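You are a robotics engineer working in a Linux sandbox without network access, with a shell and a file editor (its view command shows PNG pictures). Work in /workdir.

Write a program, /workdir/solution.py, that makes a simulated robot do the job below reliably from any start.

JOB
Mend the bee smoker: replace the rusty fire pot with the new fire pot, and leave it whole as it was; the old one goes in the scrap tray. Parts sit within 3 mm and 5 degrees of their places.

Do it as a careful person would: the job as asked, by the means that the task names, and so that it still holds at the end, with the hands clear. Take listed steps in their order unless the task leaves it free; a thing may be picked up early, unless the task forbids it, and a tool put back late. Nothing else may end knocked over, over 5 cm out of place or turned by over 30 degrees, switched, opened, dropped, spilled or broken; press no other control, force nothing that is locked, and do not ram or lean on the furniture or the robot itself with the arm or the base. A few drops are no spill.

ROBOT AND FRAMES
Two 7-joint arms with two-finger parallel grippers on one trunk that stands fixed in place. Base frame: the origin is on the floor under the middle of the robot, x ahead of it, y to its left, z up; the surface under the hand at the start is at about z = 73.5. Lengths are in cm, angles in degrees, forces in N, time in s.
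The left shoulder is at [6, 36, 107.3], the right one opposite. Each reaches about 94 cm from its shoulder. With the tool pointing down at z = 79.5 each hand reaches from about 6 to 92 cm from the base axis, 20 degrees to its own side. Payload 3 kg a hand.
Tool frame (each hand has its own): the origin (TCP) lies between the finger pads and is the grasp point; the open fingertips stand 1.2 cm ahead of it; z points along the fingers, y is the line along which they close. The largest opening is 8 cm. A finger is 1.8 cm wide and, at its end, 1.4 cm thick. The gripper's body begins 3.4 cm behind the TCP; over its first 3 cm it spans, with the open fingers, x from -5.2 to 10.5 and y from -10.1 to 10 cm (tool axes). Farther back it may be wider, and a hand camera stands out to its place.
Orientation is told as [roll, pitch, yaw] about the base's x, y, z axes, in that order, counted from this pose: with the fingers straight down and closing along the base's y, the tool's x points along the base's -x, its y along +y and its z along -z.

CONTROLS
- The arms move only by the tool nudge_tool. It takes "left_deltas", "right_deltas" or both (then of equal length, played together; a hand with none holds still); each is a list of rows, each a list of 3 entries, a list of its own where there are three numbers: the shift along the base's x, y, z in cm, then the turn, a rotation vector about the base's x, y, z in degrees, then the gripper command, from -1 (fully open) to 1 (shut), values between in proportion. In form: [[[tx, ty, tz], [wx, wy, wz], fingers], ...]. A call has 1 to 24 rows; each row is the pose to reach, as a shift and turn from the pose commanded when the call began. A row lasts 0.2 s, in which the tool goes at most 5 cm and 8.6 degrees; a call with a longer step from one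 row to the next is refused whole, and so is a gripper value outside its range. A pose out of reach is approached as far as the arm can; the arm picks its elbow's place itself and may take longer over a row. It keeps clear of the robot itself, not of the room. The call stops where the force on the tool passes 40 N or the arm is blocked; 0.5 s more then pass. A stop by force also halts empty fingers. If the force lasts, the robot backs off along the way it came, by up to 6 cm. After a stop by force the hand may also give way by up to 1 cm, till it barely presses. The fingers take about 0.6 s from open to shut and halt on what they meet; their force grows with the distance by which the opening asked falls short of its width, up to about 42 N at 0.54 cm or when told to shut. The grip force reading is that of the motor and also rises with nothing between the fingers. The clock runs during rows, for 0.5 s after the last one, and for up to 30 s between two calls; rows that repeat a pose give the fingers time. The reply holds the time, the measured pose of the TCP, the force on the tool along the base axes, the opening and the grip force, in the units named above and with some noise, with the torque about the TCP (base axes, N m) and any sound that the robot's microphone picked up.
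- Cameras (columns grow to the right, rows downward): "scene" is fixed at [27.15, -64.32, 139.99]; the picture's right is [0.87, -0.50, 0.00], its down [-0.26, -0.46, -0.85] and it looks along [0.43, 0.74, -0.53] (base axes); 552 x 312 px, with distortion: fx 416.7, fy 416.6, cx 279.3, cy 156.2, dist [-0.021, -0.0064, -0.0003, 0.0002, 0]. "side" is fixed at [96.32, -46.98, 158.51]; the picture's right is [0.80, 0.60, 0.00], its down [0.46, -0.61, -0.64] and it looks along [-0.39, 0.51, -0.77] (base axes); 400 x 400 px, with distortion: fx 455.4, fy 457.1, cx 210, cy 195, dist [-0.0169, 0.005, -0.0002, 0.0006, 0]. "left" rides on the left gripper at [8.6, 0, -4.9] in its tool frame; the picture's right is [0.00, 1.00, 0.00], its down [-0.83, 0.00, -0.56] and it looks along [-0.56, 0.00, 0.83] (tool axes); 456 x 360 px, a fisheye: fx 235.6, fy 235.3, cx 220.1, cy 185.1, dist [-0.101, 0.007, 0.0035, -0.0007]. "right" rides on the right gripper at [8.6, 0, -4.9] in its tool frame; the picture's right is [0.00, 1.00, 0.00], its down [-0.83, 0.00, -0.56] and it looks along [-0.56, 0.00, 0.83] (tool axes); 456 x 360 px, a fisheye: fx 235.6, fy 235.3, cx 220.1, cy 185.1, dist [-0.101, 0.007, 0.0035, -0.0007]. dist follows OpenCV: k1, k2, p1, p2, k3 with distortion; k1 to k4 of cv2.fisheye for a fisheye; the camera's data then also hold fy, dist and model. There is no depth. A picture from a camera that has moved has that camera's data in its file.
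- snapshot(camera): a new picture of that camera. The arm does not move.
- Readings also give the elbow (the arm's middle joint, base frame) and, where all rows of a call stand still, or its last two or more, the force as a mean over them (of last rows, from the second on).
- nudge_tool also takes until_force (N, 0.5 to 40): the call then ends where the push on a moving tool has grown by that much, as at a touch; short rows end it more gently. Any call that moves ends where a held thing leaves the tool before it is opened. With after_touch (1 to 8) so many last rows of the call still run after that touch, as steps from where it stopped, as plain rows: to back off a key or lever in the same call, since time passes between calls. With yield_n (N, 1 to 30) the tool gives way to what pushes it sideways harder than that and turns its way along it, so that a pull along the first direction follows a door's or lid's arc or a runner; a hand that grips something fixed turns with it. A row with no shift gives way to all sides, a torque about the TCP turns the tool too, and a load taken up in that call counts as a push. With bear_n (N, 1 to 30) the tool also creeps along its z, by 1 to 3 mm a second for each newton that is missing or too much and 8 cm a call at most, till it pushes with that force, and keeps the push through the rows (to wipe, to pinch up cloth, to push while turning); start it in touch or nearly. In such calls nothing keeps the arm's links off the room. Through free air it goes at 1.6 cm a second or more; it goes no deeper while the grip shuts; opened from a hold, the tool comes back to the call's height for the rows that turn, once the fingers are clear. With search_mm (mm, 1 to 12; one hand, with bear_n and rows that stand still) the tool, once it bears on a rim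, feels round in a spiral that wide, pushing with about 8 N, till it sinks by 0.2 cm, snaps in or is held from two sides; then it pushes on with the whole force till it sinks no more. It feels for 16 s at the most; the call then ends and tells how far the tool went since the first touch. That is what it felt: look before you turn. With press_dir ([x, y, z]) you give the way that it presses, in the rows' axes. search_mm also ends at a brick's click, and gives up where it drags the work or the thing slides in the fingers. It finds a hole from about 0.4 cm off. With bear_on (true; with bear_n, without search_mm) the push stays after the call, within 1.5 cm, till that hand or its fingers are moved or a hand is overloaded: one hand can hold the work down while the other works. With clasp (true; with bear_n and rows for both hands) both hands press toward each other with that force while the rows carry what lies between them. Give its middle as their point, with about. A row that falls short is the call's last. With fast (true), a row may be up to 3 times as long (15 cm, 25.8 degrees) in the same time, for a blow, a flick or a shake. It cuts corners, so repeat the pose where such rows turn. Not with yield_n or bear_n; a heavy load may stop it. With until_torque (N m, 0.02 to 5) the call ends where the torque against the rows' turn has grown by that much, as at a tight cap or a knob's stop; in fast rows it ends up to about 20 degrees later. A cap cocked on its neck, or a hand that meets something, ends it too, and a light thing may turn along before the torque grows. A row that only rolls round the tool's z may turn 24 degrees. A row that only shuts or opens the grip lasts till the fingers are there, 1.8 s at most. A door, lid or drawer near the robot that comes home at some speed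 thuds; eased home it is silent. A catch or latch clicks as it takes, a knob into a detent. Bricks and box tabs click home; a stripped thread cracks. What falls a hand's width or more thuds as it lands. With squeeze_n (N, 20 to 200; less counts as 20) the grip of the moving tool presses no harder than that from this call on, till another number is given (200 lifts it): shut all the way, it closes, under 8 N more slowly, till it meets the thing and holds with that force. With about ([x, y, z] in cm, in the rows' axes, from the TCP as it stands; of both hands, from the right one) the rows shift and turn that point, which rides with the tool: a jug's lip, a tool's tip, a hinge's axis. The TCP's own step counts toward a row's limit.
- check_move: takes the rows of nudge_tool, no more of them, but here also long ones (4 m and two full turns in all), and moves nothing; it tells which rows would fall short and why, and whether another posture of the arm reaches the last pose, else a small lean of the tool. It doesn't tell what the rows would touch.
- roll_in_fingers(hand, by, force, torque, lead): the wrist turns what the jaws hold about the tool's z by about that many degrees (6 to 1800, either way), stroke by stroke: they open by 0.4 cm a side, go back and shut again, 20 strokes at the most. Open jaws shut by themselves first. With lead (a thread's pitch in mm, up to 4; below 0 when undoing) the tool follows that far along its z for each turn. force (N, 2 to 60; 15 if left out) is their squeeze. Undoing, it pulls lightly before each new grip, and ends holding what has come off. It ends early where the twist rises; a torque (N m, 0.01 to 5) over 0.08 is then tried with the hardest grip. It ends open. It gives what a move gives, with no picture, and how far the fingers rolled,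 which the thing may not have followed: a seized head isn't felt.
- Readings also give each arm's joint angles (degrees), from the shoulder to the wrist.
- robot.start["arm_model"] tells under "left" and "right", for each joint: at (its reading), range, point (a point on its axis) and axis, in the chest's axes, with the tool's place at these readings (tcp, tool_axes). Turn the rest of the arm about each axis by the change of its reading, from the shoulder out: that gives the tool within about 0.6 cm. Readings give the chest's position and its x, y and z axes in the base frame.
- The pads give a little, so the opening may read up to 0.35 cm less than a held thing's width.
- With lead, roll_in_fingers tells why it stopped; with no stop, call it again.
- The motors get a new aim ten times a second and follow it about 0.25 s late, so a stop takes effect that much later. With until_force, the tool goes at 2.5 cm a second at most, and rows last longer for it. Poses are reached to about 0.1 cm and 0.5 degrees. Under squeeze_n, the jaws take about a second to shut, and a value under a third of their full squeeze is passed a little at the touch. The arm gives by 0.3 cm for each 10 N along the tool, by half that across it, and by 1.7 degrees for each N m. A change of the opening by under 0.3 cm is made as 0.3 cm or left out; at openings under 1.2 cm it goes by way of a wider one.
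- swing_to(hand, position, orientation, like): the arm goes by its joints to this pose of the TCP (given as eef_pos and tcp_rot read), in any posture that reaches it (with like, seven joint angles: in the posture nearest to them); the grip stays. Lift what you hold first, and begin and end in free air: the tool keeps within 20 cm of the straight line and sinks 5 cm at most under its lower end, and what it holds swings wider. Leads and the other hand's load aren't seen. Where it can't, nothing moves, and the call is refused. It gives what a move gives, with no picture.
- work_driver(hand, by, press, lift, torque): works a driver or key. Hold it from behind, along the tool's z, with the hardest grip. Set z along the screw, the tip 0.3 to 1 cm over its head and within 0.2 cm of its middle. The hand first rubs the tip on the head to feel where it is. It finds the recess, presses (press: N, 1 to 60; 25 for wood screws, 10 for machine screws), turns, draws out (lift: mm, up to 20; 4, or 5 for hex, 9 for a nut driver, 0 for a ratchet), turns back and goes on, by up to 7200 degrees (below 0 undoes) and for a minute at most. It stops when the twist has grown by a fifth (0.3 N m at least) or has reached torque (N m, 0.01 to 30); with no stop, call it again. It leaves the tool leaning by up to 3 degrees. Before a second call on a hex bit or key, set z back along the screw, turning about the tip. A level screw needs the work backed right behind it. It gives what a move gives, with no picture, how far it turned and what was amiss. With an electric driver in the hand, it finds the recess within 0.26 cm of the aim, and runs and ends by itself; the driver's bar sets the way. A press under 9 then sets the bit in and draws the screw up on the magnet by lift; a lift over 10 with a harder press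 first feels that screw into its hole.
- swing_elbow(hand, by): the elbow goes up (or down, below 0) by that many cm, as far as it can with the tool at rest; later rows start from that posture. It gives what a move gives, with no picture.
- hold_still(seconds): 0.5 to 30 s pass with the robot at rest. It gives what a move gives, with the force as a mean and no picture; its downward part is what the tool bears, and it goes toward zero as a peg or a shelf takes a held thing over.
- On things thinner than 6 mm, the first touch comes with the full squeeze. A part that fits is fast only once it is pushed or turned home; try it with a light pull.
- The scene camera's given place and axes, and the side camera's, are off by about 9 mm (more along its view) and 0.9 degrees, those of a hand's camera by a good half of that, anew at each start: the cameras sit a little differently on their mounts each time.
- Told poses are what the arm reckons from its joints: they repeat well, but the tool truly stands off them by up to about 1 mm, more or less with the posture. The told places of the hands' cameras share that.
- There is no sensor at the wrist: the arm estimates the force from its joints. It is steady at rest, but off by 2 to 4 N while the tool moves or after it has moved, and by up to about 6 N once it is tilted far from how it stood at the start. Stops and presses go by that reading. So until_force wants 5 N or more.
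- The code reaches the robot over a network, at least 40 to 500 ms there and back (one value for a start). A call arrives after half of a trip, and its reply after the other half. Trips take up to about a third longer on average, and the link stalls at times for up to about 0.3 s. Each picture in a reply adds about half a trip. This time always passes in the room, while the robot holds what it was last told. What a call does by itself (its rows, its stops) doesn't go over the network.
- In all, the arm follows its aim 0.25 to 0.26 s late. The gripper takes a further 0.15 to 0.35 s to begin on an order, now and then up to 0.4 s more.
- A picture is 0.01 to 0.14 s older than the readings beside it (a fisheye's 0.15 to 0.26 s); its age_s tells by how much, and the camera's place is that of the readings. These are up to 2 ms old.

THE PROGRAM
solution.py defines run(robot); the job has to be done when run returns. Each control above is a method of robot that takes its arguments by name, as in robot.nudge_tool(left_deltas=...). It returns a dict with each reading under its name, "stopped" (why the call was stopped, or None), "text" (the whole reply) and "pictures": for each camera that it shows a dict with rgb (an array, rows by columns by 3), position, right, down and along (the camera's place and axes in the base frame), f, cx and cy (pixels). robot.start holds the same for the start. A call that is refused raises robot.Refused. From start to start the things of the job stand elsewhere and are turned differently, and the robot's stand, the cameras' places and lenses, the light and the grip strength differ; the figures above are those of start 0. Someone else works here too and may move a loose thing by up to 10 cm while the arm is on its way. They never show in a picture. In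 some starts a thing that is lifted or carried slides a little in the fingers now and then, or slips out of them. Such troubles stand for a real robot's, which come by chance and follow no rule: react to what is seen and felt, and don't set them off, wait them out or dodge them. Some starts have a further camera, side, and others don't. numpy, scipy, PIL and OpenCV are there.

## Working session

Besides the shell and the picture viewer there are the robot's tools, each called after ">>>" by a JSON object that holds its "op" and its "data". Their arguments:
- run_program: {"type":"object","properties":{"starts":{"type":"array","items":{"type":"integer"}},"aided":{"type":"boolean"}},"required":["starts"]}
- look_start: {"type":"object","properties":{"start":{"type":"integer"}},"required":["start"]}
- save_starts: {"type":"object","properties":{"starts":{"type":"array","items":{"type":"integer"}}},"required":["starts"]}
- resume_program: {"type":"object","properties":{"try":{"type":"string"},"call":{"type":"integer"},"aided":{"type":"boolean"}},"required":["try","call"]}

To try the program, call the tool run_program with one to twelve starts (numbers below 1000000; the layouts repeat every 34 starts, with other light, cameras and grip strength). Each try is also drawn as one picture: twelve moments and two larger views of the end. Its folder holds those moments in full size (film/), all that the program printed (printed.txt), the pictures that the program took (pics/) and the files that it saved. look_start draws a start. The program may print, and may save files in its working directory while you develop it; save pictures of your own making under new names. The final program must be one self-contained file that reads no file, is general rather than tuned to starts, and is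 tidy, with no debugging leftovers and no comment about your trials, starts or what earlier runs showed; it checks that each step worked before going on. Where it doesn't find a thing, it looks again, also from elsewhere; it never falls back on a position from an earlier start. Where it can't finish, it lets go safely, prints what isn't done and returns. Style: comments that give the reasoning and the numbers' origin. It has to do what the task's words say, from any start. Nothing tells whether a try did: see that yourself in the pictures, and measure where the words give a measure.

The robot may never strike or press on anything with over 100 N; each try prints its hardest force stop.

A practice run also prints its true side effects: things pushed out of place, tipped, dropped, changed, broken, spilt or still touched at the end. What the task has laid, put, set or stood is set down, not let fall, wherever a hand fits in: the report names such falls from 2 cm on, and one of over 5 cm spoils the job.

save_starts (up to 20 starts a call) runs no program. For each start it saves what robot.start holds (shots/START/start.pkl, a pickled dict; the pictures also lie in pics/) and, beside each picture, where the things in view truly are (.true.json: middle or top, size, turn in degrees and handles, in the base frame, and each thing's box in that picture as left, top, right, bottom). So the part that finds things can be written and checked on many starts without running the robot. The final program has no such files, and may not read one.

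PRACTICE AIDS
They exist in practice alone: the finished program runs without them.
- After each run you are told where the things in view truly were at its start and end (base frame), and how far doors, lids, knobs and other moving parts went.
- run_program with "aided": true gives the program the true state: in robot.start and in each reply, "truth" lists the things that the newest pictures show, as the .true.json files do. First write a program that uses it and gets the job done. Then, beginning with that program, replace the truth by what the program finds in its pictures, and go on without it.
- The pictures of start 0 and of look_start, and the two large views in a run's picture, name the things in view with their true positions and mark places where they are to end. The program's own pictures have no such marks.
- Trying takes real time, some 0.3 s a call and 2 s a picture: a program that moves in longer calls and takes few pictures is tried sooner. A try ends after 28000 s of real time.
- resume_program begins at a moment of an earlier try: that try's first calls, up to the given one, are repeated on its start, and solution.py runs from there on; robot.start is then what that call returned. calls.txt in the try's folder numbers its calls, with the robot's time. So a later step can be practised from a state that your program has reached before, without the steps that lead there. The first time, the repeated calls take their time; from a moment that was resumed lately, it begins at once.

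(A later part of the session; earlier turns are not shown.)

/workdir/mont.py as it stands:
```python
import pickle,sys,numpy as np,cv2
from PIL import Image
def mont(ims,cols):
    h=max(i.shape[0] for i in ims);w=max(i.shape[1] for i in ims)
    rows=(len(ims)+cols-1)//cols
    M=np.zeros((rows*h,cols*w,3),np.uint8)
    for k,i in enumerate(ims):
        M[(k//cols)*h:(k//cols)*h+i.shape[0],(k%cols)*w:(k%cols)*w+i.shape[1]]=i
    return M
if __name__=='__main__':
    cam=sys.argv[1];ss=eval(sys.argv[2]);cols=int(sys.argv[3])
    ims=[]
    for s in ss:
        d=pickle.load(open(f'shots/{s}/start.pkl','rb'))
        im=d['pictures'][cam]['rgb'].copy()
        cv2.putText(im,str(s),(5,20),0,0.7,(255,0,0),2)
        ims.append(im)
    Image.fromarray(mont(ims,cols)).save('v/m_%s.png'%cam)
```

```bash
cd /workdir && cat src/30_motion.py src/50_job.py
```

```text
# ---------------------------------------------------------------- moving the arms

FULL_OPENING = 8.0
ROW_SHIFT, ROW_TURN = 4.5, 8.0                # a little under the 5 cm and 8.6 degrees that a row may hold


def want(value, enough):
    """A cost that is 0 where the value is enough and grows to 1 where it has come down to nothing."""
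    return np.clip(1 - value / enough, 0, 3) ** 2


class Arm:
    """One arm: its readings, and the rows that move it."""

    def __init__(self, robot, side, listen):
        self.robot, self.side, self.listen = robot, side, listen
        self.chain = Chain(robot.start, side)
        self.read(robot.start)
        self.fingers = max(1 - 2 * self.opening / FULL_OPENING, -1)
        self.mount = inverse(self.pose) @ camera_pose(robot.start["pictures"][side])

    def read(self, reply):
        self.pose = shift(reply[self.side + "_eef_pos"])
        self.pose[:3, :3] = Rotation.from_euler("xyz", reply[self.side + "_tcp_rot"], degrees=True).as_matrix()
        self.pose = self.pose @ TOOL_DOWN
        self.joints = np.array(reply[self.side + "_joint angles"], float)
        self.opening = reply[self.side + "_width"]
        self.force = np.array(reply[self.side + "_force"], float)

    def balls(self):
        return self.chain.balls(self.joints, self.opening)

    def play(self, poses, **options):
        """Sends the poses as rows, counted from the measured pose. Returns the last reply."""
        for first in range(0, len(poses), 20):
            part = np.asarray(poses[first:first + 20])
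            rows = [[move.tolist(), twist.tolist(), float(self.fingers)] for move, twist in
                    zip(place_of(part) - place_of(self.pose), rotvec_between(self.pose, part))]
            reply = self.robot.nudge_tool(**{self.side + "_deltas": rows}, **options)
            self.listen(reply)
            if reply["stopped"] or gap_between(self.pose, part[-1])[0] > 2:
                break
        return reply

    def trace(self, path, pace=1.0, **options):
        """Goes along the path at this share of the top speed, starting and ending gently."""
        path = np.concatenate([self.pose[None], path])
        far, angle = gap_between(path[:-1], path[1:])
        along = np.concatenate([[0], np.cumsum(np.maximum(far / ROW_SHIFT, angle / ROW_TURN) + 1e-6)])
        count = int(np.ceil(along[-1] / pace)) + 2
        speed = np.minimum(np.minimum(np.arange(1, count + 1), np.arange(count, 0, -1)), 2)
        at = np.interp(np.cumsum(speed) / speed.sum() * along[-1], along, np.arange(len(path)))
        index = np.minimum(at.astype(int), len(path) - 2)
        a, b, share = path[index], path[index + 1], (at - index)[:, None]
        poses = turn(share * rotvec_between(a, b)) @ a
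        poses[:, :3, 3] = place_of(a) + share * (place_of(b) - place_of(a))
        return self.play(np.concatenate([poses, poses[-1:]]), **options)

    def glide(self, goal, pace=0.5, **options):
        return self.trace(goal[None], pace, **options)

    def settle(self, goal):
        """Goes straight to a pose nearby and takes out what is left of the error."""
        for _ in range(3):
            far, angle = gap_between(self.pose, goal)
            if far < 0.08 and angle < 0.4:
                return
            if self.glide(goal)["stopped"]:
                break
        if max(np.array(gap_between(self.pose, goal)) / (0.4, 1.5)) > 1:
            raise Trouble(f"the {self.side} hand did not get to its place")

    def set_fingers(self, opening):
        """Opens or shuts the fingers and waits for them; they start up to 0.75 s late and take 0.6 s."""
        self.fingers = 1 - 2 * opening / FULL_OPENING
        if opening == 0 or abs(self.opening - opening) > 0.3:
            self.play([self.pose] * 5)


class Room:
    """What an arm has to keep clear of. Things that it is meant to come near are kept apart from the rest."""

    def __init__(self, things, other_arm=None, near=()):
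        def tree(group):
            return cKDTree(np.concatenate([[[0, 0, -999.0]]] + [apply(t.pose, t.skin) for t in group]))
        known = [t for t in things if t.local is not None]
        self.far, self.near = tree([t for t in known if t not in near]), tree([t for t in known if t in near])
        self.other = None if other_arm is None else other_arm.balls()

    @staticmethod
    def gaps(tree, centres, radii):
        return np.minimum(tree.query(centres, distance_upper_bound=radii.max() + 6)[0] - radii, 6).min(-1)

    def clearances(self, centres, radii):
        """The least gap to the far things and to the near ones; the bench counts among the near."""
        far = self.gaps(self.far, centres, radii)
        if self.other is not None:
            far = np.minimum(far, gap_of_balls(centres, radii, *self.other) - 1.5)
        over_bench = (centres[..., 2] - radii - BENCH).min(-1)
        return far, np.minimum(self.gaps(self.near, centres, radii), over_bench / 2)


def gap_of_balls(a, a_radii, b, b_radii):
    square = (a * a).sum(-1)[..., None] + (b * b).sum(-1)[..., None, :] - 2 * a @ np.swapaxes(b, -1, -2)
    return (np.sqrt(np.maximum(square, 0)) - a_radii[:, None] - b_radii).min((-1, -2))


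def sweep(chain, a, b, steps):
    """The way from tool pose a to b that is straight in the arm's polar numbers, without a itself."""
    a, b = np.broadcast_arrays(chain.to_polar(a), chain.to_polar(b))
    return chain.from_polar(np.linspace(a, b, steps + 1)[1:])


def rate(arm, stations, room, opening):
    """Weighs candidates, each a row of stations for the tool (stations x candidates). Gives their costs,
    infinite where out of reach or in the way of something, and the joint angles at the stations."""
    chain = arm.chain
    cost, track = np.zeros(stations.shape[1]), np.tile(arm.joints, stations.shape[:2] + (1,))
    alive = np.flatnonzero((norm(place_of(stations) - 20 * stations[..., :3, 2] - chain.shoulder) < 81).all(0))
    before, joints = arm.pose, arm.joints
    for k, station in enumerate(stations):
        if not len(alive):
            break
        way, lag = chain.follow(joints, sweep(chain, before, station[alive], 4 if k else 8))
        slack = chain.slack(way[-1])
        far, near = room.clearances(*chain.balls(way[-1], opening))
        cost[alive] = np.maximum(cost[alive], 2 * want(far, 4.5) + want(near, 1.3) + want(slack, 22))
        track[k, alive] = way[-1]
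        good = (lag[-1] < 0.2) & (slack > 4) & (far > 0.8) & (near > -0.1)
        alive, before, joints = alive[good], station[alive[good]], way[-1][good]
    return np.where(np.isin(np.arange(len(cost)), alive), cost, np.inf), track


def find_way(arm, goal, room, load=None):
    """A clear path to the goal: straight if that is roomy, else by way of a raised or drawn-in stretch."""
    chain = arm.chain
    height, back = combinations([0, 97, 103, 109, 115, 121], [0, 6, 14, 24])
    ends = np.tile(chain.to_polar(np.stack([arm.pose, goal]))[:, None], (1, len(back), 1))
    ends[..., 0] = np.maximum(ends[..., 0] - back, np.minimum(ends[..., 0], 42))
    ends[..., 2] = np.maximum(ends[..., 2], height - chain.shoulder[2])
    a, b = chain.from_polar(ends)
    paths = np.concatenate([blend(arm.pose, a, 8), sweep(chain, a, b, 24), blend(b, goal, 8)])
    track, lag = chain.follow(arm.joints, paths)
    gap = np.minimum(*room.clearances(*chain.balls(track, arm.opening)))
    if load is not None:
        points = apply(paths @ load.local, load.skin[::12])
        gap = np.minimum(gap, room.gaps(room.far, points, np.zeros(1)))
        gap = np.minimum(gap, points[..., 2].min(-1) - BENCH)
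    length = gap_between(paths[:-1], paths[1:])[0].sum(0) + gap_between(arm.pose, paths[0])[0]
    least = min(1.0, gap[0].max() - 0.3, gap[-1].max() - 0.3)
    slack = chain.slack(track)
    cost = length / 100 + 4 * want(gap, 5).mean(0) + want(gap.min(0), 3) + want(slack, 15).max(0)
    cost[(lag.max(0) > 0.6) | (gap.min(0) < least)] = np.inf
    return paths[:, np.argmin(cost)] if np.isfinite(cost.min()) else None


# ---------------------------------------------------------------- the job

HOVER = 6.0                                   # the hand stops this far over a grasp to look at it


def grasps_of(thing, leans):
    """Tool poses in the thing's frame. Knob and pots are round, so the fingers may close across them in any
    direction, and the tool may lean about that direction. Also gives each one's direction and lean."""
    direction, lean = combinations(np.arange(0, 360, 15), leans)
    return shift(thing.grip) @ spin(direction) @ spin(lean, axis=1) @ TOOL_DOWN, direction, lean


class Job:
    def __init__(self, robot):
        self.robot = robot
        self.arms = [Arm(robot, side, self.listen) for side in ("left", "right")]
        self.smoker, self.nozzle, self.tray, self.leaflet = make_smoker(), make_nozzle(), make_tray(), make_leaflet()
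        self.old_pot, self.new_pot = make_pot("rusty fire pot"), make_pot("new fire pot")
        self.things = [self.smoker, self.nozzle, self.old_pot, self.new_pot, self.tray, self.leaflet]

    def listen(self, reply):
        """Takes in the readings of each reply, and notices when a hand has lost what it held."""
        for arm in self.arms:
            arm.read(reply)
        for thing in self.things:
            arm = thing.holder
            if arm and (arm.opening < thing.width / 2 or f"{arm.side} hand): the held thing left" in reply["text"]):
                thing.put(thing.pose)
                raise Trouble(f"the {thing.name} slipped out of the fingers")

    def other(self, arm):
        return self.arms[arm is self.arms[0]]

    def load_of(self, arm):
        return next((t for t in self.things if t.holder is arm), None)

    def room(self, arm=None, near=(), without=()):
        things = [t for t in self.things if t not in without and (arm is None or t.holder is not arm)]
        return Room(things, None if arm is None else self.other(arm), near)

    # ------------------------------------------------------------ getting about

    def travel(self, arm, goal):
        path = find_way(arm, goal, self.room(arm), self.load_of(arm))
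        if path is None:
            raise Trouble(f"no clear way for the {arm.side} hand")
        reply = arm.trace(path, 0.9 if self.load_of(arm) is None else 0.6)
        if reply["stopped"] or gap_between(arm.pose, goal)[0] > 1.5:
            raise Trouble(f"the {arm.side} hand was stopped on its way")

    def camera_stations(self, arm, places, target):
        """Tool poses that put the camera at these places, upright, looking at the target."""
        along = unit(target - places)
        right = unit(np.cross(UP, along))
        camera = shift(places)
        camera[:, :3, :3] = np.stack([right, np.cross(along, right), along], -1)
        return camera @ inverse(arm.mount)

    def go_to_best(self, arm, stations, cost):
        cost = cost + 3 * rate(arm, stations[None], self.room(arm), FULL_OPENING)[0]
        for best in np.argsort(cost)[:4]:
            if np.isfinite(cost[best]) and find_way(arm, stations[best], self.room(arm)) is not None:
                return self.travel(arm, stations[best])
        raise Trouble(f"no free place for the {arm.side} hand")

    def view_from(self, arm, target, side=0, distance=32, slope=55):
        """Brings the camera about that far from the target, so many degrees round from the arm's own side."""
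        d_side, d_distance, d_slope = combinations([-40, -20, 0, 20, 40], [0, 6, 12], [-12, 0, 12, 22])
        angle = bearing(arm.chain.shoulder - target) + arm.chain.inward * side + d_side
        offset = (spin(angle) @ spin(-slope - d_slope, axis=1))[:, :3, 0] * (distance + d_distance)[:, None]
        self.go_to_best(arm, self.camera_stations(arm, target + offset, target),
                        (d_side / 40) ** 2 + (d_distance / 12) ** 2 + (d_slope / 20) ** 2)

    def stand_by(self, arm):
        """Draws the arm back to its own side, from where its camera still has the smoker in sight."""
        target = place_of(self.smoker.pose) + UP * CAN_RIM
        x, y, z = combinations([38, 46], [44, 50, 56], [110, 116])
        places = np.stack([x, -arm.chain.inward * y, z], -1)
        if norm(places - place_of(arm.pose @ arm.mount)).min() > 1:
            self.go_to_best(arm, self.camera_stations(arm, places, target),
                            want(np.abs(places[:, 1] - target[1]), 60) + (y - 44) / 100 + (z - 110) / 100)

    # ------------------------------------------------------------ choosing grasps and places

    def free_spots(self, thing):
        """A few roomy places on the bare bench, in reach of both arms."""
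        x, y = combinations(np.arange(40, 76, 3), np.arange(-36, 37, 3))
        spots = np.stack([x, y, BENCH + 0 * x], -1)
        spots = spots[self.eyes.bare_bench(spots)]
        others = np.concatenate([apply(t.pose, t.skin) for t in self.things if t is not thing and t.local is not None])
        gap = cKDTree(others[:, :2]).query(spots[:, :2])[0]
        reach = np.max([norm((spots - arm.chain.shoulder)[:, :2]) for arm in self.arms], 0)
        cost = 3 * want(gap, 20) + np.maximum(reach - 72, 0) / 20 + norm(spots - place_of(self.smoker.pose)) / 100
        cost[gap < 7] = np.inf
        chosen = []
        while len(chosen) < 4 and np.isfinite(cost).any():
            chosen.append(spots[np.argmin(cost)])
            cost[norm(spots - chosen[-1]) < 9] = np.inf
        if not chosen:
            raise Trouble("no free place on the bench")
        return shift(np.array(chosen))

    def grasp_cost(self, arm, poses):
        """An upright tool with the camera high up has the best view and the most even hold."""
        return ((180 - tilt_of(poses)) / 60) ** 2 + want((poses @ arm.mount)[..., 2, 3] - poses[..., 2, 3] + 3, 6) + (
            np.abs(arm.chain.to_polar(poses)[..., 5] - 45 * arm.chain.inward) / 300) ** 2

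    def plan_drop(self, arm, thing, in_hand, places, free_turn, clear, into):
        """The best of the places, and of the turns about the vertical if those are free, for what the arm holds."""
        index, angle = combinations(range(len(places)), np.arange(0, 360, 15) if free_turn else [0])
        goals = places[index.astype(int)] @ spin(angle)
        tools = goals @ inverse(in_hand)
        cost = rate(arm, np.stack([lift(clear) @ tools, tools]), self.room(arm, into, [thing]), thing.opening)[0]
        cost += np.abs(arm.chain.to_polar(tools)[:, 5] - arm.chain.to_polar(arm.pose)[5]) / 300 + index / 20
        return goals[np.argmin(cost)] if np.isfinite(cost.min()) else None

    def plan_pick(self, thing, places, free_turn, clear_from, clear_to, out_of=(), into=()):
        """The arm and the grasp that suit both where the thing is and one of the places where it is to go."""
        upright = tilt_of(thing.pose) < 30
        grasps = grasps_of(thing, [0, -12, 12, -25, 25, -40, 40, -55, 55] if upright else
                           [s * a for a in (35, 50, 65, 80, 95, 110) for s in (-1, 1)])[0]
        best = (np.inf, None, None)
        opening = thing.opening
        for arm in self.arms:
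            tools = thing.pose @ grasps
            cost = rate(arm, np.stack([lift(max(clear_from, HOVER)) @ tools, tools]),
                        self.room(None, [thing, *out_of]), opening)[0]
            cost += self.grasp_cost(arm, tools) + (np.abs(tools[:, 2, 1]) / 0.3) ** 2
            short = np.argsort(cost)[:40]
            short = short[np.isfinite(cost[short])]
            if not len(short):
                continue
            which, index, angle = combinations(short, range(len(places)), np.arange(0, 360, 30) if free_turn else [0])
            which = which.astype(int)
            tools = places[index.astype(int)] @ spin(angle) @ grasps[which]
            total = cost[which] + self.grasp_cost(arm, tools) + rate(
                arm, np.stack([lift(clear_to) @ tools, tools]), self.room(None, into, [thing]), opening)[0]
            if total.min() < best[0]:
                best = (total.min(), arm, grasps[which[np.argmin(total)]])
        return best

    def rocking(self, angle):
        """The nozzle tipped toward its spout, about that side of its lower edge, in the smoker's frame."""
        hinge = shift([-3.6, 0, NOZZLE_SEAT])
        return hinge @ spin(-np.asarray(angle, float), axis=1) @ inverse(hinge) @ lift(NOZZLE_SEAT)

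    def plan_pull(self):
        """One hand for the knob and one to hold the bellows down, clear of each other."""
        body = self.smoker.pose
        grasps, direction, _ = grasps_of(self.nozzle, [0, -12, 12, -25, 25, -40, 40, -52, 52, -64, 64])
        pulls = np.stack([self.nozzle.pose @ grasps, lift(HOVER) @ self.nozzle.pose @ grasps,
                          body @ self.rocking(12) @ grasps])
        x, y, heading, lean, roll = combinations([7.3, 8.3], [0, -1.6, 1.6], np.arange(-120, 121, 15),
                                                 [25, 40, 55, 68], np.arange(0, 360, 45))
        presses = spin(heading) @ spin(lean, axis=1) @ spin(roll) @ TOOL_DOWN
        presses = body @ shift(np.stack([x, y, CAN_RIM + 0.6 + 0 * x], -1)) @ presses @ lift(-0.6)
        presses = np.stack([lift(1.2) @ presses, lift(HOVER) @ presses])
        room = self.room(None, [self.smoker, self.nozzle, self.old_pot])
        best = (np.inf,)
        for puller in self.arms:
            holder = self.other(puller)
            pull_cost, pull_track = rate(puller, pulls[:2], room, self.nozzle.opening)
            rock_cost, rock_track = rate(puller, pulls[2:], self.room(None, [self.smoker], [self.nozzle]), 2.2)
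            pull_cost = np.maximum(pull_cost, rock_cost) + self.grasp_cost(puller, pulls[0]) / 2
            pull_cost += want(np.abs(np.sin(np.radians(direction))), 0.7)
            pull_balls, pull_radii = puller.chain.balls(np.concatenate([pull_track, rock_track]), self.nozzle.opening)
            press_cost, press_track = rate(holder, presses, room, 0.0)
            press_cost += (x - 7.3) * 0.3 + np.abs(y) * 0.15 + (lean / 100) ** 2 + want(
                (presses[0] @ holder.mount)[:, 2, 3] - presses[0, :, 2, 3] + 6, 8)
            press_balls, press_radii = holder.chain.balls(press_track[0], 0.0)
            big = press_radii > 3
            for k in np.argsort(pull_cost):
                rest = np.flatnonzero(pull_cost[k] + press_cost < best[0])
                for use in (big, slice(None)):          # the big balls first, as they rule out most pairs
                    gap = gap_of_balls(pull_balls[:, k, None][:, :, use], pull_radii[use],
                                       press_balls[rest][:, use], press_radii[use]).min(0, initial=np.inf)
                    total = pull_cost[k] + press_cost[rest] + 3 * want(gap - 1.5, 4.5)
                    keep = np.argsort(np.where(gap > 2.4, total, np.inf))[:min(40, (gap > 2.4).sum())]
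                    rest, total, gap = rest[keep], total[keep], gap[keep]
                if len(rest) and total[0] < best[0]:
                    best = (total[0], puller, grasps[k], inverse(body) @ lift(-1.2) @ presses[0, rest[0]])
                    j=rest[0]; self.note = (pull_cost[k], press_cost[j], gap[0], direction[k], _[k], x[j], y[j], heading[j], lean[j], roll[j])
        return best
```

```bash
cd /workdir && cat src/60_steps.py aided.py mv.py cam.py
```

```text
    # ------------------------------------------------------------ picking up and setting down

    def look(self, arms, things, tag=""):
        """Measures the things anew. Says whether one of them is no longer about where it was."""
        before = [t.pose for t in things]
        self.eyes.update(arms, things, tag)
        return any(max(np.array(gap_between(a, t.pose)) / (1.5, 12)) > 1 for a, t in zip(before, things))

    def take(self, arm, thing, grasp, also=()):
        arm.fingers = 1 - 2 * thing.opening / FULL_OPENING
        self.travel(arm, lift(HOVER) @ thing.pose @ grasp)
        if self.look([arm], [thing, *also], "hover"):
            raise Moved(f"the {thing.name} has been moved")
        goal = thing.pose @ grasp
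        arm.settle(lift(2.5) @ goal)
        arm.glide(goal, 0.2, until_force=10)
        if gap_between(arm.pose, goal)[0] > 0.5:
            raise Trouble(f"the fingers met something on the way down to the {thing.name}")
        arm.settle(goal)
        self.look([arm], [thing], "grasp")
        arm.set_fingers(0)
        if abs(arm.opening - thing.width + 0.1) > 0.4:
            raise Trouble(f"the fingers missed the {thing.name}")
        thing.put(thing.pose, arm)
        thing.local[1, 3] -= apply(thing.local, thing.grip[None])[0, 1]      # the fingers centre what they take

    def let_go(self, arm):
        thing = self.load_of(arm)
        thing.put(thing.pose)
        arm.set_fingers(thing.opening)
        arm.glide(lift(HOVER) @ arm.pose)

    def bring_over(self, arm, thing, goal, clear, target=None):
        """Brings the held thing over its goal (in the target's frame, if there is one) and lines it up by eye."""
        def aim():
            return lift(clear) @ (goal if target is None else target.pose @ goal) @ inverse(thing.local)
        self.travel(arm, lift(1) @ aim())
        for _ in range(4):
            if self.look(self.arms, [thing] + ([] if target is None else [target]), "over"):
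                self.travel(arm, lift(1) @ aim())
                continue
            far, angle = gap_between(lift(-1) @ arm.pose, aim())
            arm.settle(aim())
            if far < 0.5 and angle < 3:
                return lift(-clear) @ aim()
            arm.settle(lift(1) @ aim())
        raise Trouble(f"the {thing.name} could not be lined up")

    def lower(self, arm, goal, force=6):
        """Straight down till the load bears, or 0.4 cm past the goal. Gives the height left over the goal."""
        for _ in range(3):
            height = arm.pose[2, 3]
            reply = arm.trace([lift(-0.4) @ goal], 0.11, until_force=force)
            # The force reading drifts in motion, so a stop is believed only if the hand will not go on.
            if not reply["stopped"] or arm.pose[2, 3] - goal[2, 3] < 0.25 or height - arm.pose[2, 3] < 0.3:
                break
        return arm.pose[2, 3] - goal[2, 3]

    def set_down(self, arm, thing, places, into=None):
        near = [] if into is None else [into]
        clear = 2.0 if into is None else 4.0
        goal = self.plan_drop(arm, thing, thing.local, places, True, clear + 1, near)
        if goal is None:
            raise Trouble(f"the {arm.side} hand can't set the {thing.name} down")
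        tool = self.bring_over(arm, thing, goal if into is None else inverse(into.pose) @ goal, clear, into)
        left = self.lower(arm, tool)
        print("   set down", thing.name, round(left, 2))
        if left > 1.0:
            raise Trouble(f"the {thing.name} met something before it stood")
        self.let_go(arm)
        self.look([arm], [thing], "left")

    def pick_up(self, thing, places, free_turn, clear_to, out_of=(), into=()):
        clear = CAN_RIM + 1.2 if out_of else 3.0
        cost, arm, grasp = self.plan_pick(thing, places, free_turn, clear, clear_to, out_of, into)
        if arm is None:
            raise Trouble(f"no way to move the {thing.name}")
        print("   pick", thing.name, arm.side, round(cost, 2))
        self.stand_by(self.other(arm))
        self.take(arm, thing, grasp, out_of)
        arm.trace([lift(clear) @ arm.pose], 0.35)
        return arm

    # ------------------------------------------------------------ the steps

    def take_nozzle_off(self):
        plan = self.plan_pull()
        if len(plan) == 1:
            raise Trouble("the two hands can't both reach the smoker")
        _, puller, grasp, press = plan
        print("   pull", puller.side, np.round(self.note, 1))
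        holder = self.other(puller)
        self.stand_by(puller)
        holder.fingers = 1
        self.travel(holder, lift(HOVER) @ self.smoker.pose @ press)
        if self.look(self.arms, [self.smoker, self.nozzle], "press"):
            raise Moved("the smoker has been moved")
        holder.settle(lift(1.5) @ self.smoker.pose @ press)
        holder.glide(lift(-1.2) @ self.smoker.pose @ press, 0.06, until_force=5)
        print("   pressed", round(holder.pose[2, 3] - (self.smoker.pose @ press)[2, 3], 2), holder.force)
        self.take(puller, self.nozzle, grasp, [self.smoker])
        body, held = self.smoker.pose, inverse(self.nozzle.local)
        start = puller.pose @ inverse(body @ self.rocking(0) @ held)
        puller.trace([start @ lift(a / 30) @ body @ self.rocking(a) @ held for a in range(2, 13, 2)], 0.12)
        self.look([puller], [self.smoker, self.nozzle], "rocked")
        puller.trace([lift(1) @ puller.pose, start @ lift(2.4) @ body @ self.rocking(0) @ held], 0.12)
        puller.trace([start @ lift(HOVER) @ body @ self.rocking(0) @ held], 0.3)
        holder.glide(lift(2) @ holder.pose)
        holder.fingers = -1
        self.stand_by(holder)
        self.look(self.arms, [self.nozzle, self.smoker, self.old_pot], "off")
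        self.set_down(puller, self.nozzle, self.free_spots(self.nozzle))

    def scrap_old_pot(self):
        places = (self.tray.pose @ lift(TRAY_FLOOR))[None]
        arm = self.pick_up(self.old_pot, places, True, 5, [self.smoker], [self.tray])
        self.set_down(arm, self.old_pot, places, self.tray)

    def fit_new_pot(self):
        pot, clear = self.new_pot, CAN_RIM - CAN_FLOOR + 1.0
        arm = self.pick_up(pot, (self.smoker.pose @ lift(CAN_FLOOR))[None], True, clear + 1, into=[self.smoker])
        goal = self.plan_drop(arm, pot, pot.local, (self.smoker.pose @ lift(CAN_FLOOR))[None], True, clear + 1,
                              [self.smoker])
        if goal is None:
            raise Trouble("no way to the can")
        tool = self.bring_over(arm, pot, inverse(self.smoker.pose) @ goal, clear, self.smoker)
        left = self.lower(arm, tool)
        print("   pot in", round(left, 2))
        if left > 1.0:
            raise Trouble("the new pot did not go into the can")
        self.let_go(arm)
        self.look([arm], [pot, self.smoker], "left")

    def put_nozzle_on(self):
        arm = self.pick_up(self.nozzle, (self.smoker.pose @ lift(NOZZLE_SEAT))[None], False, 5.5,
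                           into=[self.smoker, self.new_pot])
        tool = self.bring_over(arm, self.nozzle, lift(NOZZLE_SEAT), 4.5, self.smoker)
        arm.settle(lift(1.8) @ tool)
        self.look(self.arms, [self.nozzle, self.smoker], "near")
        for force in (6, 22):
            reply = arm.trace([lift(-1.5) @ tool], 0.04, until_force=force)
            print("   push", round(arm.pose[2, 3] - tool[2, 3], 2), arm.force, "snap" in reply["text"])
        arm.trace([tool], 0.2)
        self.let_go(arm)
        self.look([arm], [self.nozzle, self.smoker], "on")

    def work(self):
        self.eyes.survey()
        for step in (self.take_nozzle_off, self.scrap_old_pot, self.fit_new_pot, self.put_nozzle_on):
            for _ in range(3):
                try:
                    print(step.__name__)
                    step()
                    break
                except Moved as news:
                    print("MOVED", news)
        for arm in self.arms:
            self.stand_by(arm)
        self.look(self.arms, self.things[:5], "end")


class Moved(Trouble):
    """A thing is not where it was, so the plan has to be made anew."""


import pickle
NAMES={'smoker':'bee smoker','nozzle':'smoker nozzle','rusty fire pot':'rusty fire pot','new fire pot':'new fire pot','scrap tray':'scrap tray','leaflet':'smoker leaflet'}
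MID={'smoker':[3.75,0,6.4],'nozzle':[-0.35,0,6],'rusty fire pot':[0,0,7.25],'new fire pot':[0,0,7.25],'scrap tray':[0,0,1.5]}
LOG=[]
class Eyes:
    def __init__(s,job):
        s.job=job; s.truth={}
        s.note(job.robot.start,'start')
    def note(s,o,tag):
        tr={t['name']:t for t in o.get('truth') or []}; s.truth.update(tr); j=s.job
        for c,p in o['pictures'].items():
            LOG.append(dict(tag=tag,cam=c,pic=p,truth=tr,arms={a.side:dict(pose=a.pose,joints=a.joints,opening=a.opening,mount=a.mount) for a in j.arms},
               things={t.name:(t.pose,t.holder and t.holder.side) for t in j.things if t.local is not None}))
        return tr
    def bare_bench(s,spots): return spots[:,0]>44
    def set(s,t,tr,tag):
        d=tr.get(NAMES[t.name])
        if d is None or t.name not in MID: return
        if tag=='after': return
        if t.local is not None:
            e=np.array(d['centre'])-apply(t.pose,np.array([MID[t.name]]))[0]
            yw=0 if 'pot' in t.name else wrap(d['yaw']-bearing(t.pose[:3,0]))
            if norm(e)>0.25 or abs(yw)>2 or abs(d['tilt']-tilt_of(t.pose))>1.5: print('      TRUTH',tag,t.name,'held' if t.holder else '',e.round(2),'yaw',round(yw,1),'tilt',d['tilt'],'believed',round(tilt_of(t.pose),1))
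        if t.holder is None:
            yaw=bearing(t.pose[:3,0]) if 'pot' in t.name and t.local is not None else d['yaw']
            if d['tilt']<3: t.put(shift(d['centre'])@spin(yaw)@shift(-np.array(MID[t.name])))
        elif norm(e)>0.25 and tag!='rocked':
            g=apply(t.pose,t.grip[None])[0]; m=apply(t.pose,np.array([MID[t.name]]))[0]
            a,b=m-g,np.array(d['centre'])-g
            w=np.degrees(np.cross(unit(a),unit(b)))
            t.put(shift(g+unit(b)*(norm(b)-norm(a)))@turn(w)@shift(-g)@t.pose,t.holder)
    def update(s,arms,things,tag=''):
        tr={}
        for a in arms: tr.update(s.note(s.job.robot.snapshot(camera=a.side),tag))
        for t in s.job.things:
            if t in things or t.local is None or (t.holder is None and t.name not in('nozzle','rusty fire pot')): s.set(t,tr,tag)
    def survey(s):
        j=s.job
        for t in j.things: s.set(t,s.truth,'start')
        for arm in j.arms:
            j.stand_by(j.other(arm))
            s.update([j.other(arm)],j.things,'standby')
            for side,dist,slope in ((-45,30,55),(35,28,70),(0,30,40)):
                j.view_from(arm,place_of(j.smoker.pose)+UP*14,side,dist,slope)
                s.update([arm],j.things,'calib')
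        j.old_pot.put(j.smoker.pose@lift(CAN_FLOOR))
class Spy:
    def __init__(s,r): s.r=r; s.start=r.start; s.Refused=r.Refused; s.n=0
    def __getattr__(s,k):
        def f(**kw):
            o=getattr(s.r,k)(**kw); s.n+=1
            h=[l for l in o['text'].split('\n') if 'heard' in l]
            if h or (o['stopped'] and 'until_force' not in kw): print('      call',s.n,'t',o.get('clock'),o['stopped'],h)
            return o
        return f
def run(robot):
    job=Job(Spy(robot))
    try: job.work()
    except Trouble as t:
        print('TROUBLE',t)
        job.eyes.update(job.arms,job.things,'trouble')
        try:
            for arm in job.arms:
                arm.fingers=-1
                if not job.load_of(arm): arm.glide(lift(max(0,108-arm.pose[2,3]))@arm.pose)
            for arm in job.arms:
                job.stand_by(job.other(arm))
                for side,dist,slope in ((-45,36,60),(35,36,60)):
                    job.view_from(arm,place_of(job.smoker.pose)*[.9,1,1],side,dist,slope)
                    job.eyes.update([arm],[],'after')
        except Trouble as t: print(t)
    finally:
        pickle.dump((robot.start['arm_model'],LOG),open('views.pkl','wb'))
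import pickle,sys,numpy as np,cv2
from PIL import Image
from mont import mont
M,L=pickle.load(open(sys.argv[1]+'/views.pkl','rb'))
if len(sys.argv)==2:
    print([(i,l['tag'],l['cam'][0]) for i,l in enumerate(L)]); sys.exit()
idx=eval(sys.argv[2]); sc=float(sys.argv[3]); cols=int(sys.argv[4])
ims=[]
for i in idx:
    im=cv2.resize(L[i]['pic']['rgb'],None,fx=sc,fy=sc,interpolation=cv2.INTER_CUBIC)
    cv2.putText(im,f"{i} {L[i]['tag']} {L[i]['cam']}",(5,20),0,0.6,(255,0,0),2); ims.append(im)
Image.fromarray(mont(ims,cols)).save('v/a.png')
import numpy as np, cv2, pickle
from scipy.spatial.transform import Rotation as Rot
from PIL import Image
from mont import mont
def camR(p):
    R=np.array([p['right'],p['down'],p['along']],float).T
    u,_,vt=np.linalg.svd(R); return u@vt
def proj_c(p,q):
    d=p['dist']
    if p['model']=='fisheye':
        r=np.hypot(q[...,0],q[...,1])+1e-12; t=np.arctan2(r,q[...,2]); t2=t*t
        td=t*(1+t2*(d[0]+t2*(d[1]+t2*(d[2]+t2*d[3]))))
        x=q[...,0]/r*td; y=q[...,1]/r*td
    else:
        a=q[...,0]/q[...,2]; b=q[...,1]/q[...,2]; r2=a*a+b*b
        k=1+r2*(d[0]+r2*(d[1]+r2*d[4]))
        x=a*k+2*d[2]*a*b+d[3]*(r2+2*a*a); y=b*k+d[2]*(r2+2*b*b)+2*d[3]*a*b
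    return np.stack([p['f']*x+p['cx'],p['fy']*y+p['cy']],-1)
def pose(p,e=None):
    R=camR(p); t=np.array(p['position'],float)
    if e is not None:
        t=t+R@e[:3]; R=R@Rot.from_rotvec(e[3:6],degrees=True).as_matrix()
    return R,t
def proj(p,X,e=None):
    R,t=pose(p,e); return proj_c(p,(np.asarray(X,float)-t)@R)
def ray(p,uv,e=None):
    uv=np.asarray(uv,float); x=(uv[...,0]-p['cx'])/p['f']; y=(uv[...,1]-p['cy'])/p['fy']; d=p['dist']
    R,t0=pose(p,e)
    if p['model']=='fisheye':
        td=np.hypot(x,y)+1e-12; t=td.copy()
        for _ in range(20):
            t2=t*t; t=td/(1+t2*(d[0]+t2*(d[1]+t2*(d[2]+t2*d[3]))))
        q=np.stack([x/td*np.sin(t),y/td*np.sin(t),np.cos(t)],-1)
    else:
        n=cv2.undistortPoints(np.stack([x,y],-1).reshape(-1,1,2),np.eye(3),np.array(d)).reshape(uv.shape)
        q=np.concatenate([n,np.ones(n.shape[:-1]+(1,))],-1); q/=np.linalg.norm(q,axis=-1,keepdims=True)
    return t0,q@R.T
def zoom(im,box,s,pts=(),grid=10):
    x0,y0,x1,y1=box
    M=np.array([[s,0,-(x0-0.5)*s-0.5],[0,s,-(y0-0.5)*s-0.5]])
    o=cv2.warpAffine(im,M,(int((x1-x0)*s),int((y1-y0)*s)),flags=cv2.INTER_CUBIC)
    f=lambda u,v:(int(round(M[0,0]*u+M[0,2])),int(round(M[1,1]*v+M[1,2])))
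    if grid:
      for u in range(-(-x0//grid)*grid,x1,grid):
        a=f(u,0)[0]; cv2.line(o,(a,0),(a,6),(255,255,0),1); 
        if u%(2*grid)==0: cv2.putText(o,str(u),(a-10,18),0,0.4,(0,0,255),1)
      for v in range(-(-y0//grid)*grid,y1,grid):
        a=f(0,v)[1]; cv2.line(o,(0,a),(6,a),(255,255,0),1)
        if v%(2*grid)==0: cv2.putText(o,str(v),(8,a+4),0,0.4,(0,0,255),1)
    for P,col in pts:
        for u,v in np.reshape(P,(-1,2)):
            if np.isfinite(u+v) and abs(u)+abs(v)<1e4: cv2.circle(o,f(u,v),1,col,-1)
    return o
def circ(c,r,n=60):
    a=np.linspace(0,2*np.pi,n,endpoint=False); return np.asarray(c,float)+r*np.stack([np.cos(a),np.sin(a),0*a],-1)
```

```bash
cd /workdir && ls runs && python mv.py runs/016_start19 && python mv.py runs/016_start19 "[0,1,2,3,4,5,6,7,8,9,10,11]" 1 4 && cat shots/0/pics/*right*.true.json | head -c 2500
```

```text
003_start19
004_start19
005_start19
006_start12
006_start9
007_start12
008_start12
008_start17
008_start20
009_start12
009_start17
010_start17
011_start12
012_start0
013_start0
013_start9
014_start12
014_start19
014_start9
015_start0
015_start2
015_start7
015_start9
016_start19
016_start2
016_start21
016_start31
016_start32
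016_start33
[(0, 'start', 's'), (1, 'start', 'r'), (2, 'start', 'l'), (3, 'start', 's'), (4, 'standby', 'r'), (5, 'calib', 'l'), (6, 'calib', 'l'), (7, 'calib', 'l'), (8, 'standby', 'l'), (9, 'calib', 'r'), (10, 'calib', 'r'), (11, 'calib', 'r'), (12, 'press', 'l'), (13, 'press', 'r'), (14, 'hover', 'l'), (15, 'grasp', 'l'), (16, 'rocked', 'l'), (17, 'off', 'l'), (18, 'off', 'r'), (19, 'over', 'l'), (20, 'over', 'r'), (21, 'left', 'l'), (22, 'hover', 'l'), (23, 'grasp', 'l'), (24, 'over', 'l'), (25, 'over', 'r'), (26, 'left', 'l'), (27, 'hover', 'r'), (28, 'grasp', 'r'), (29, 'over', 'l'), (30, 'over', 'r'), (31, 'left', 'r'), (32, 'hover', 'l'), (33, 'grasp', 'l'), (34, 'over', 'l'), (35, 'over', 'r'), (36, 'near', 'l'), (37, 'near', 'r'), (38, 'on', 'l'), (39, 'end', 'l'), (40, 'end', 'r')]
{"time_s": 0.0, "things": [{"name": "bee smoker", "centre": [73.9, -18.1, 79.9], "size": [15.3, 7.8, 12.8], "yaw": -97.0, "tilt": 0, "foot_top_z": [73.5, 86.3], "box": [275, 149, 344, 208]}, {"name": "new fire pot", "centre": [63.5, -19.2, 80.7], "size": [5.9, 5.9, 14.5], "yaw": -79.0, "tilt": 0, "foot_top_z": [73.5, 88.0], "box": [286, 106, 344, 166]}, {"name": "smoker nozzle", "centre": [74.4, -14.1, 91.0], "size": [9.2, 8.0, 12.0], "yaw": -97.0, "tilt": 0, "foot_top_z": [85.0, 97.0], "box": [308, 176, 373, 246]}, {"name": "porch scrap", "top": [66.8, 19.1, 73.9], "size": [18.2, 12.2], "yaw": -102.0}, {"name": "scrap tray", "centre": [66.8, 19.1, 75.0], "size": [19.0, 13.0, 3.0], "yaw": -102.0, "tilt": 0, "foot_top_z": [73.5, 76.5], "box": [381, 113, 434, 177]}]}
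```

View /workdir/v/a.png

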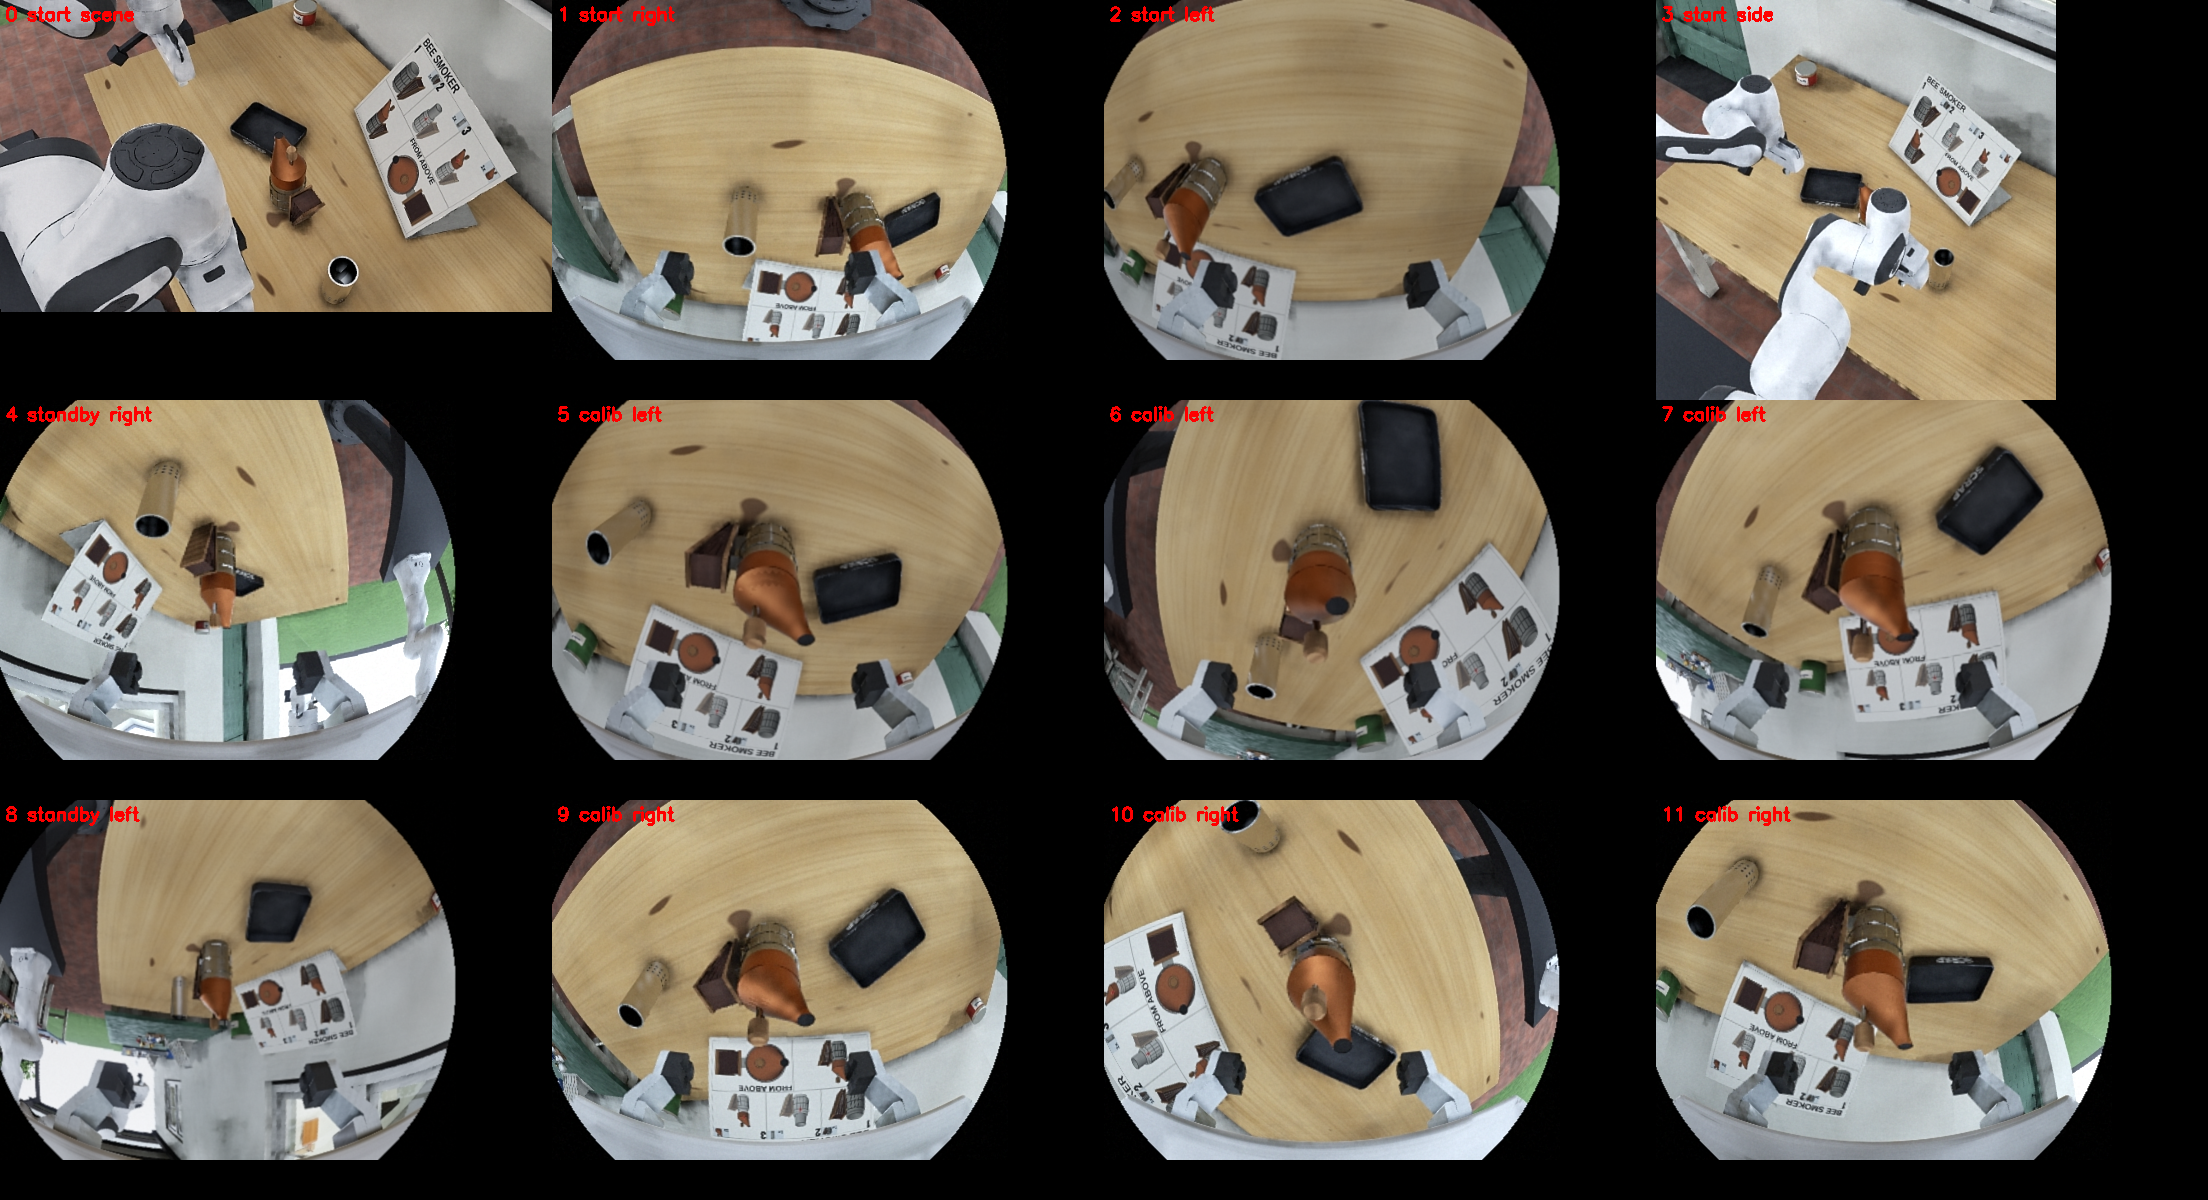

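```bash
cd /workdir && python mv.py runs/016_start19 "[14,15,16,17,18,19,20,21,22,23,24,25,26,27,28,29,30,31,32,33,34,35,36,37,38]" 0.9 5
```

```text
(no output)
```

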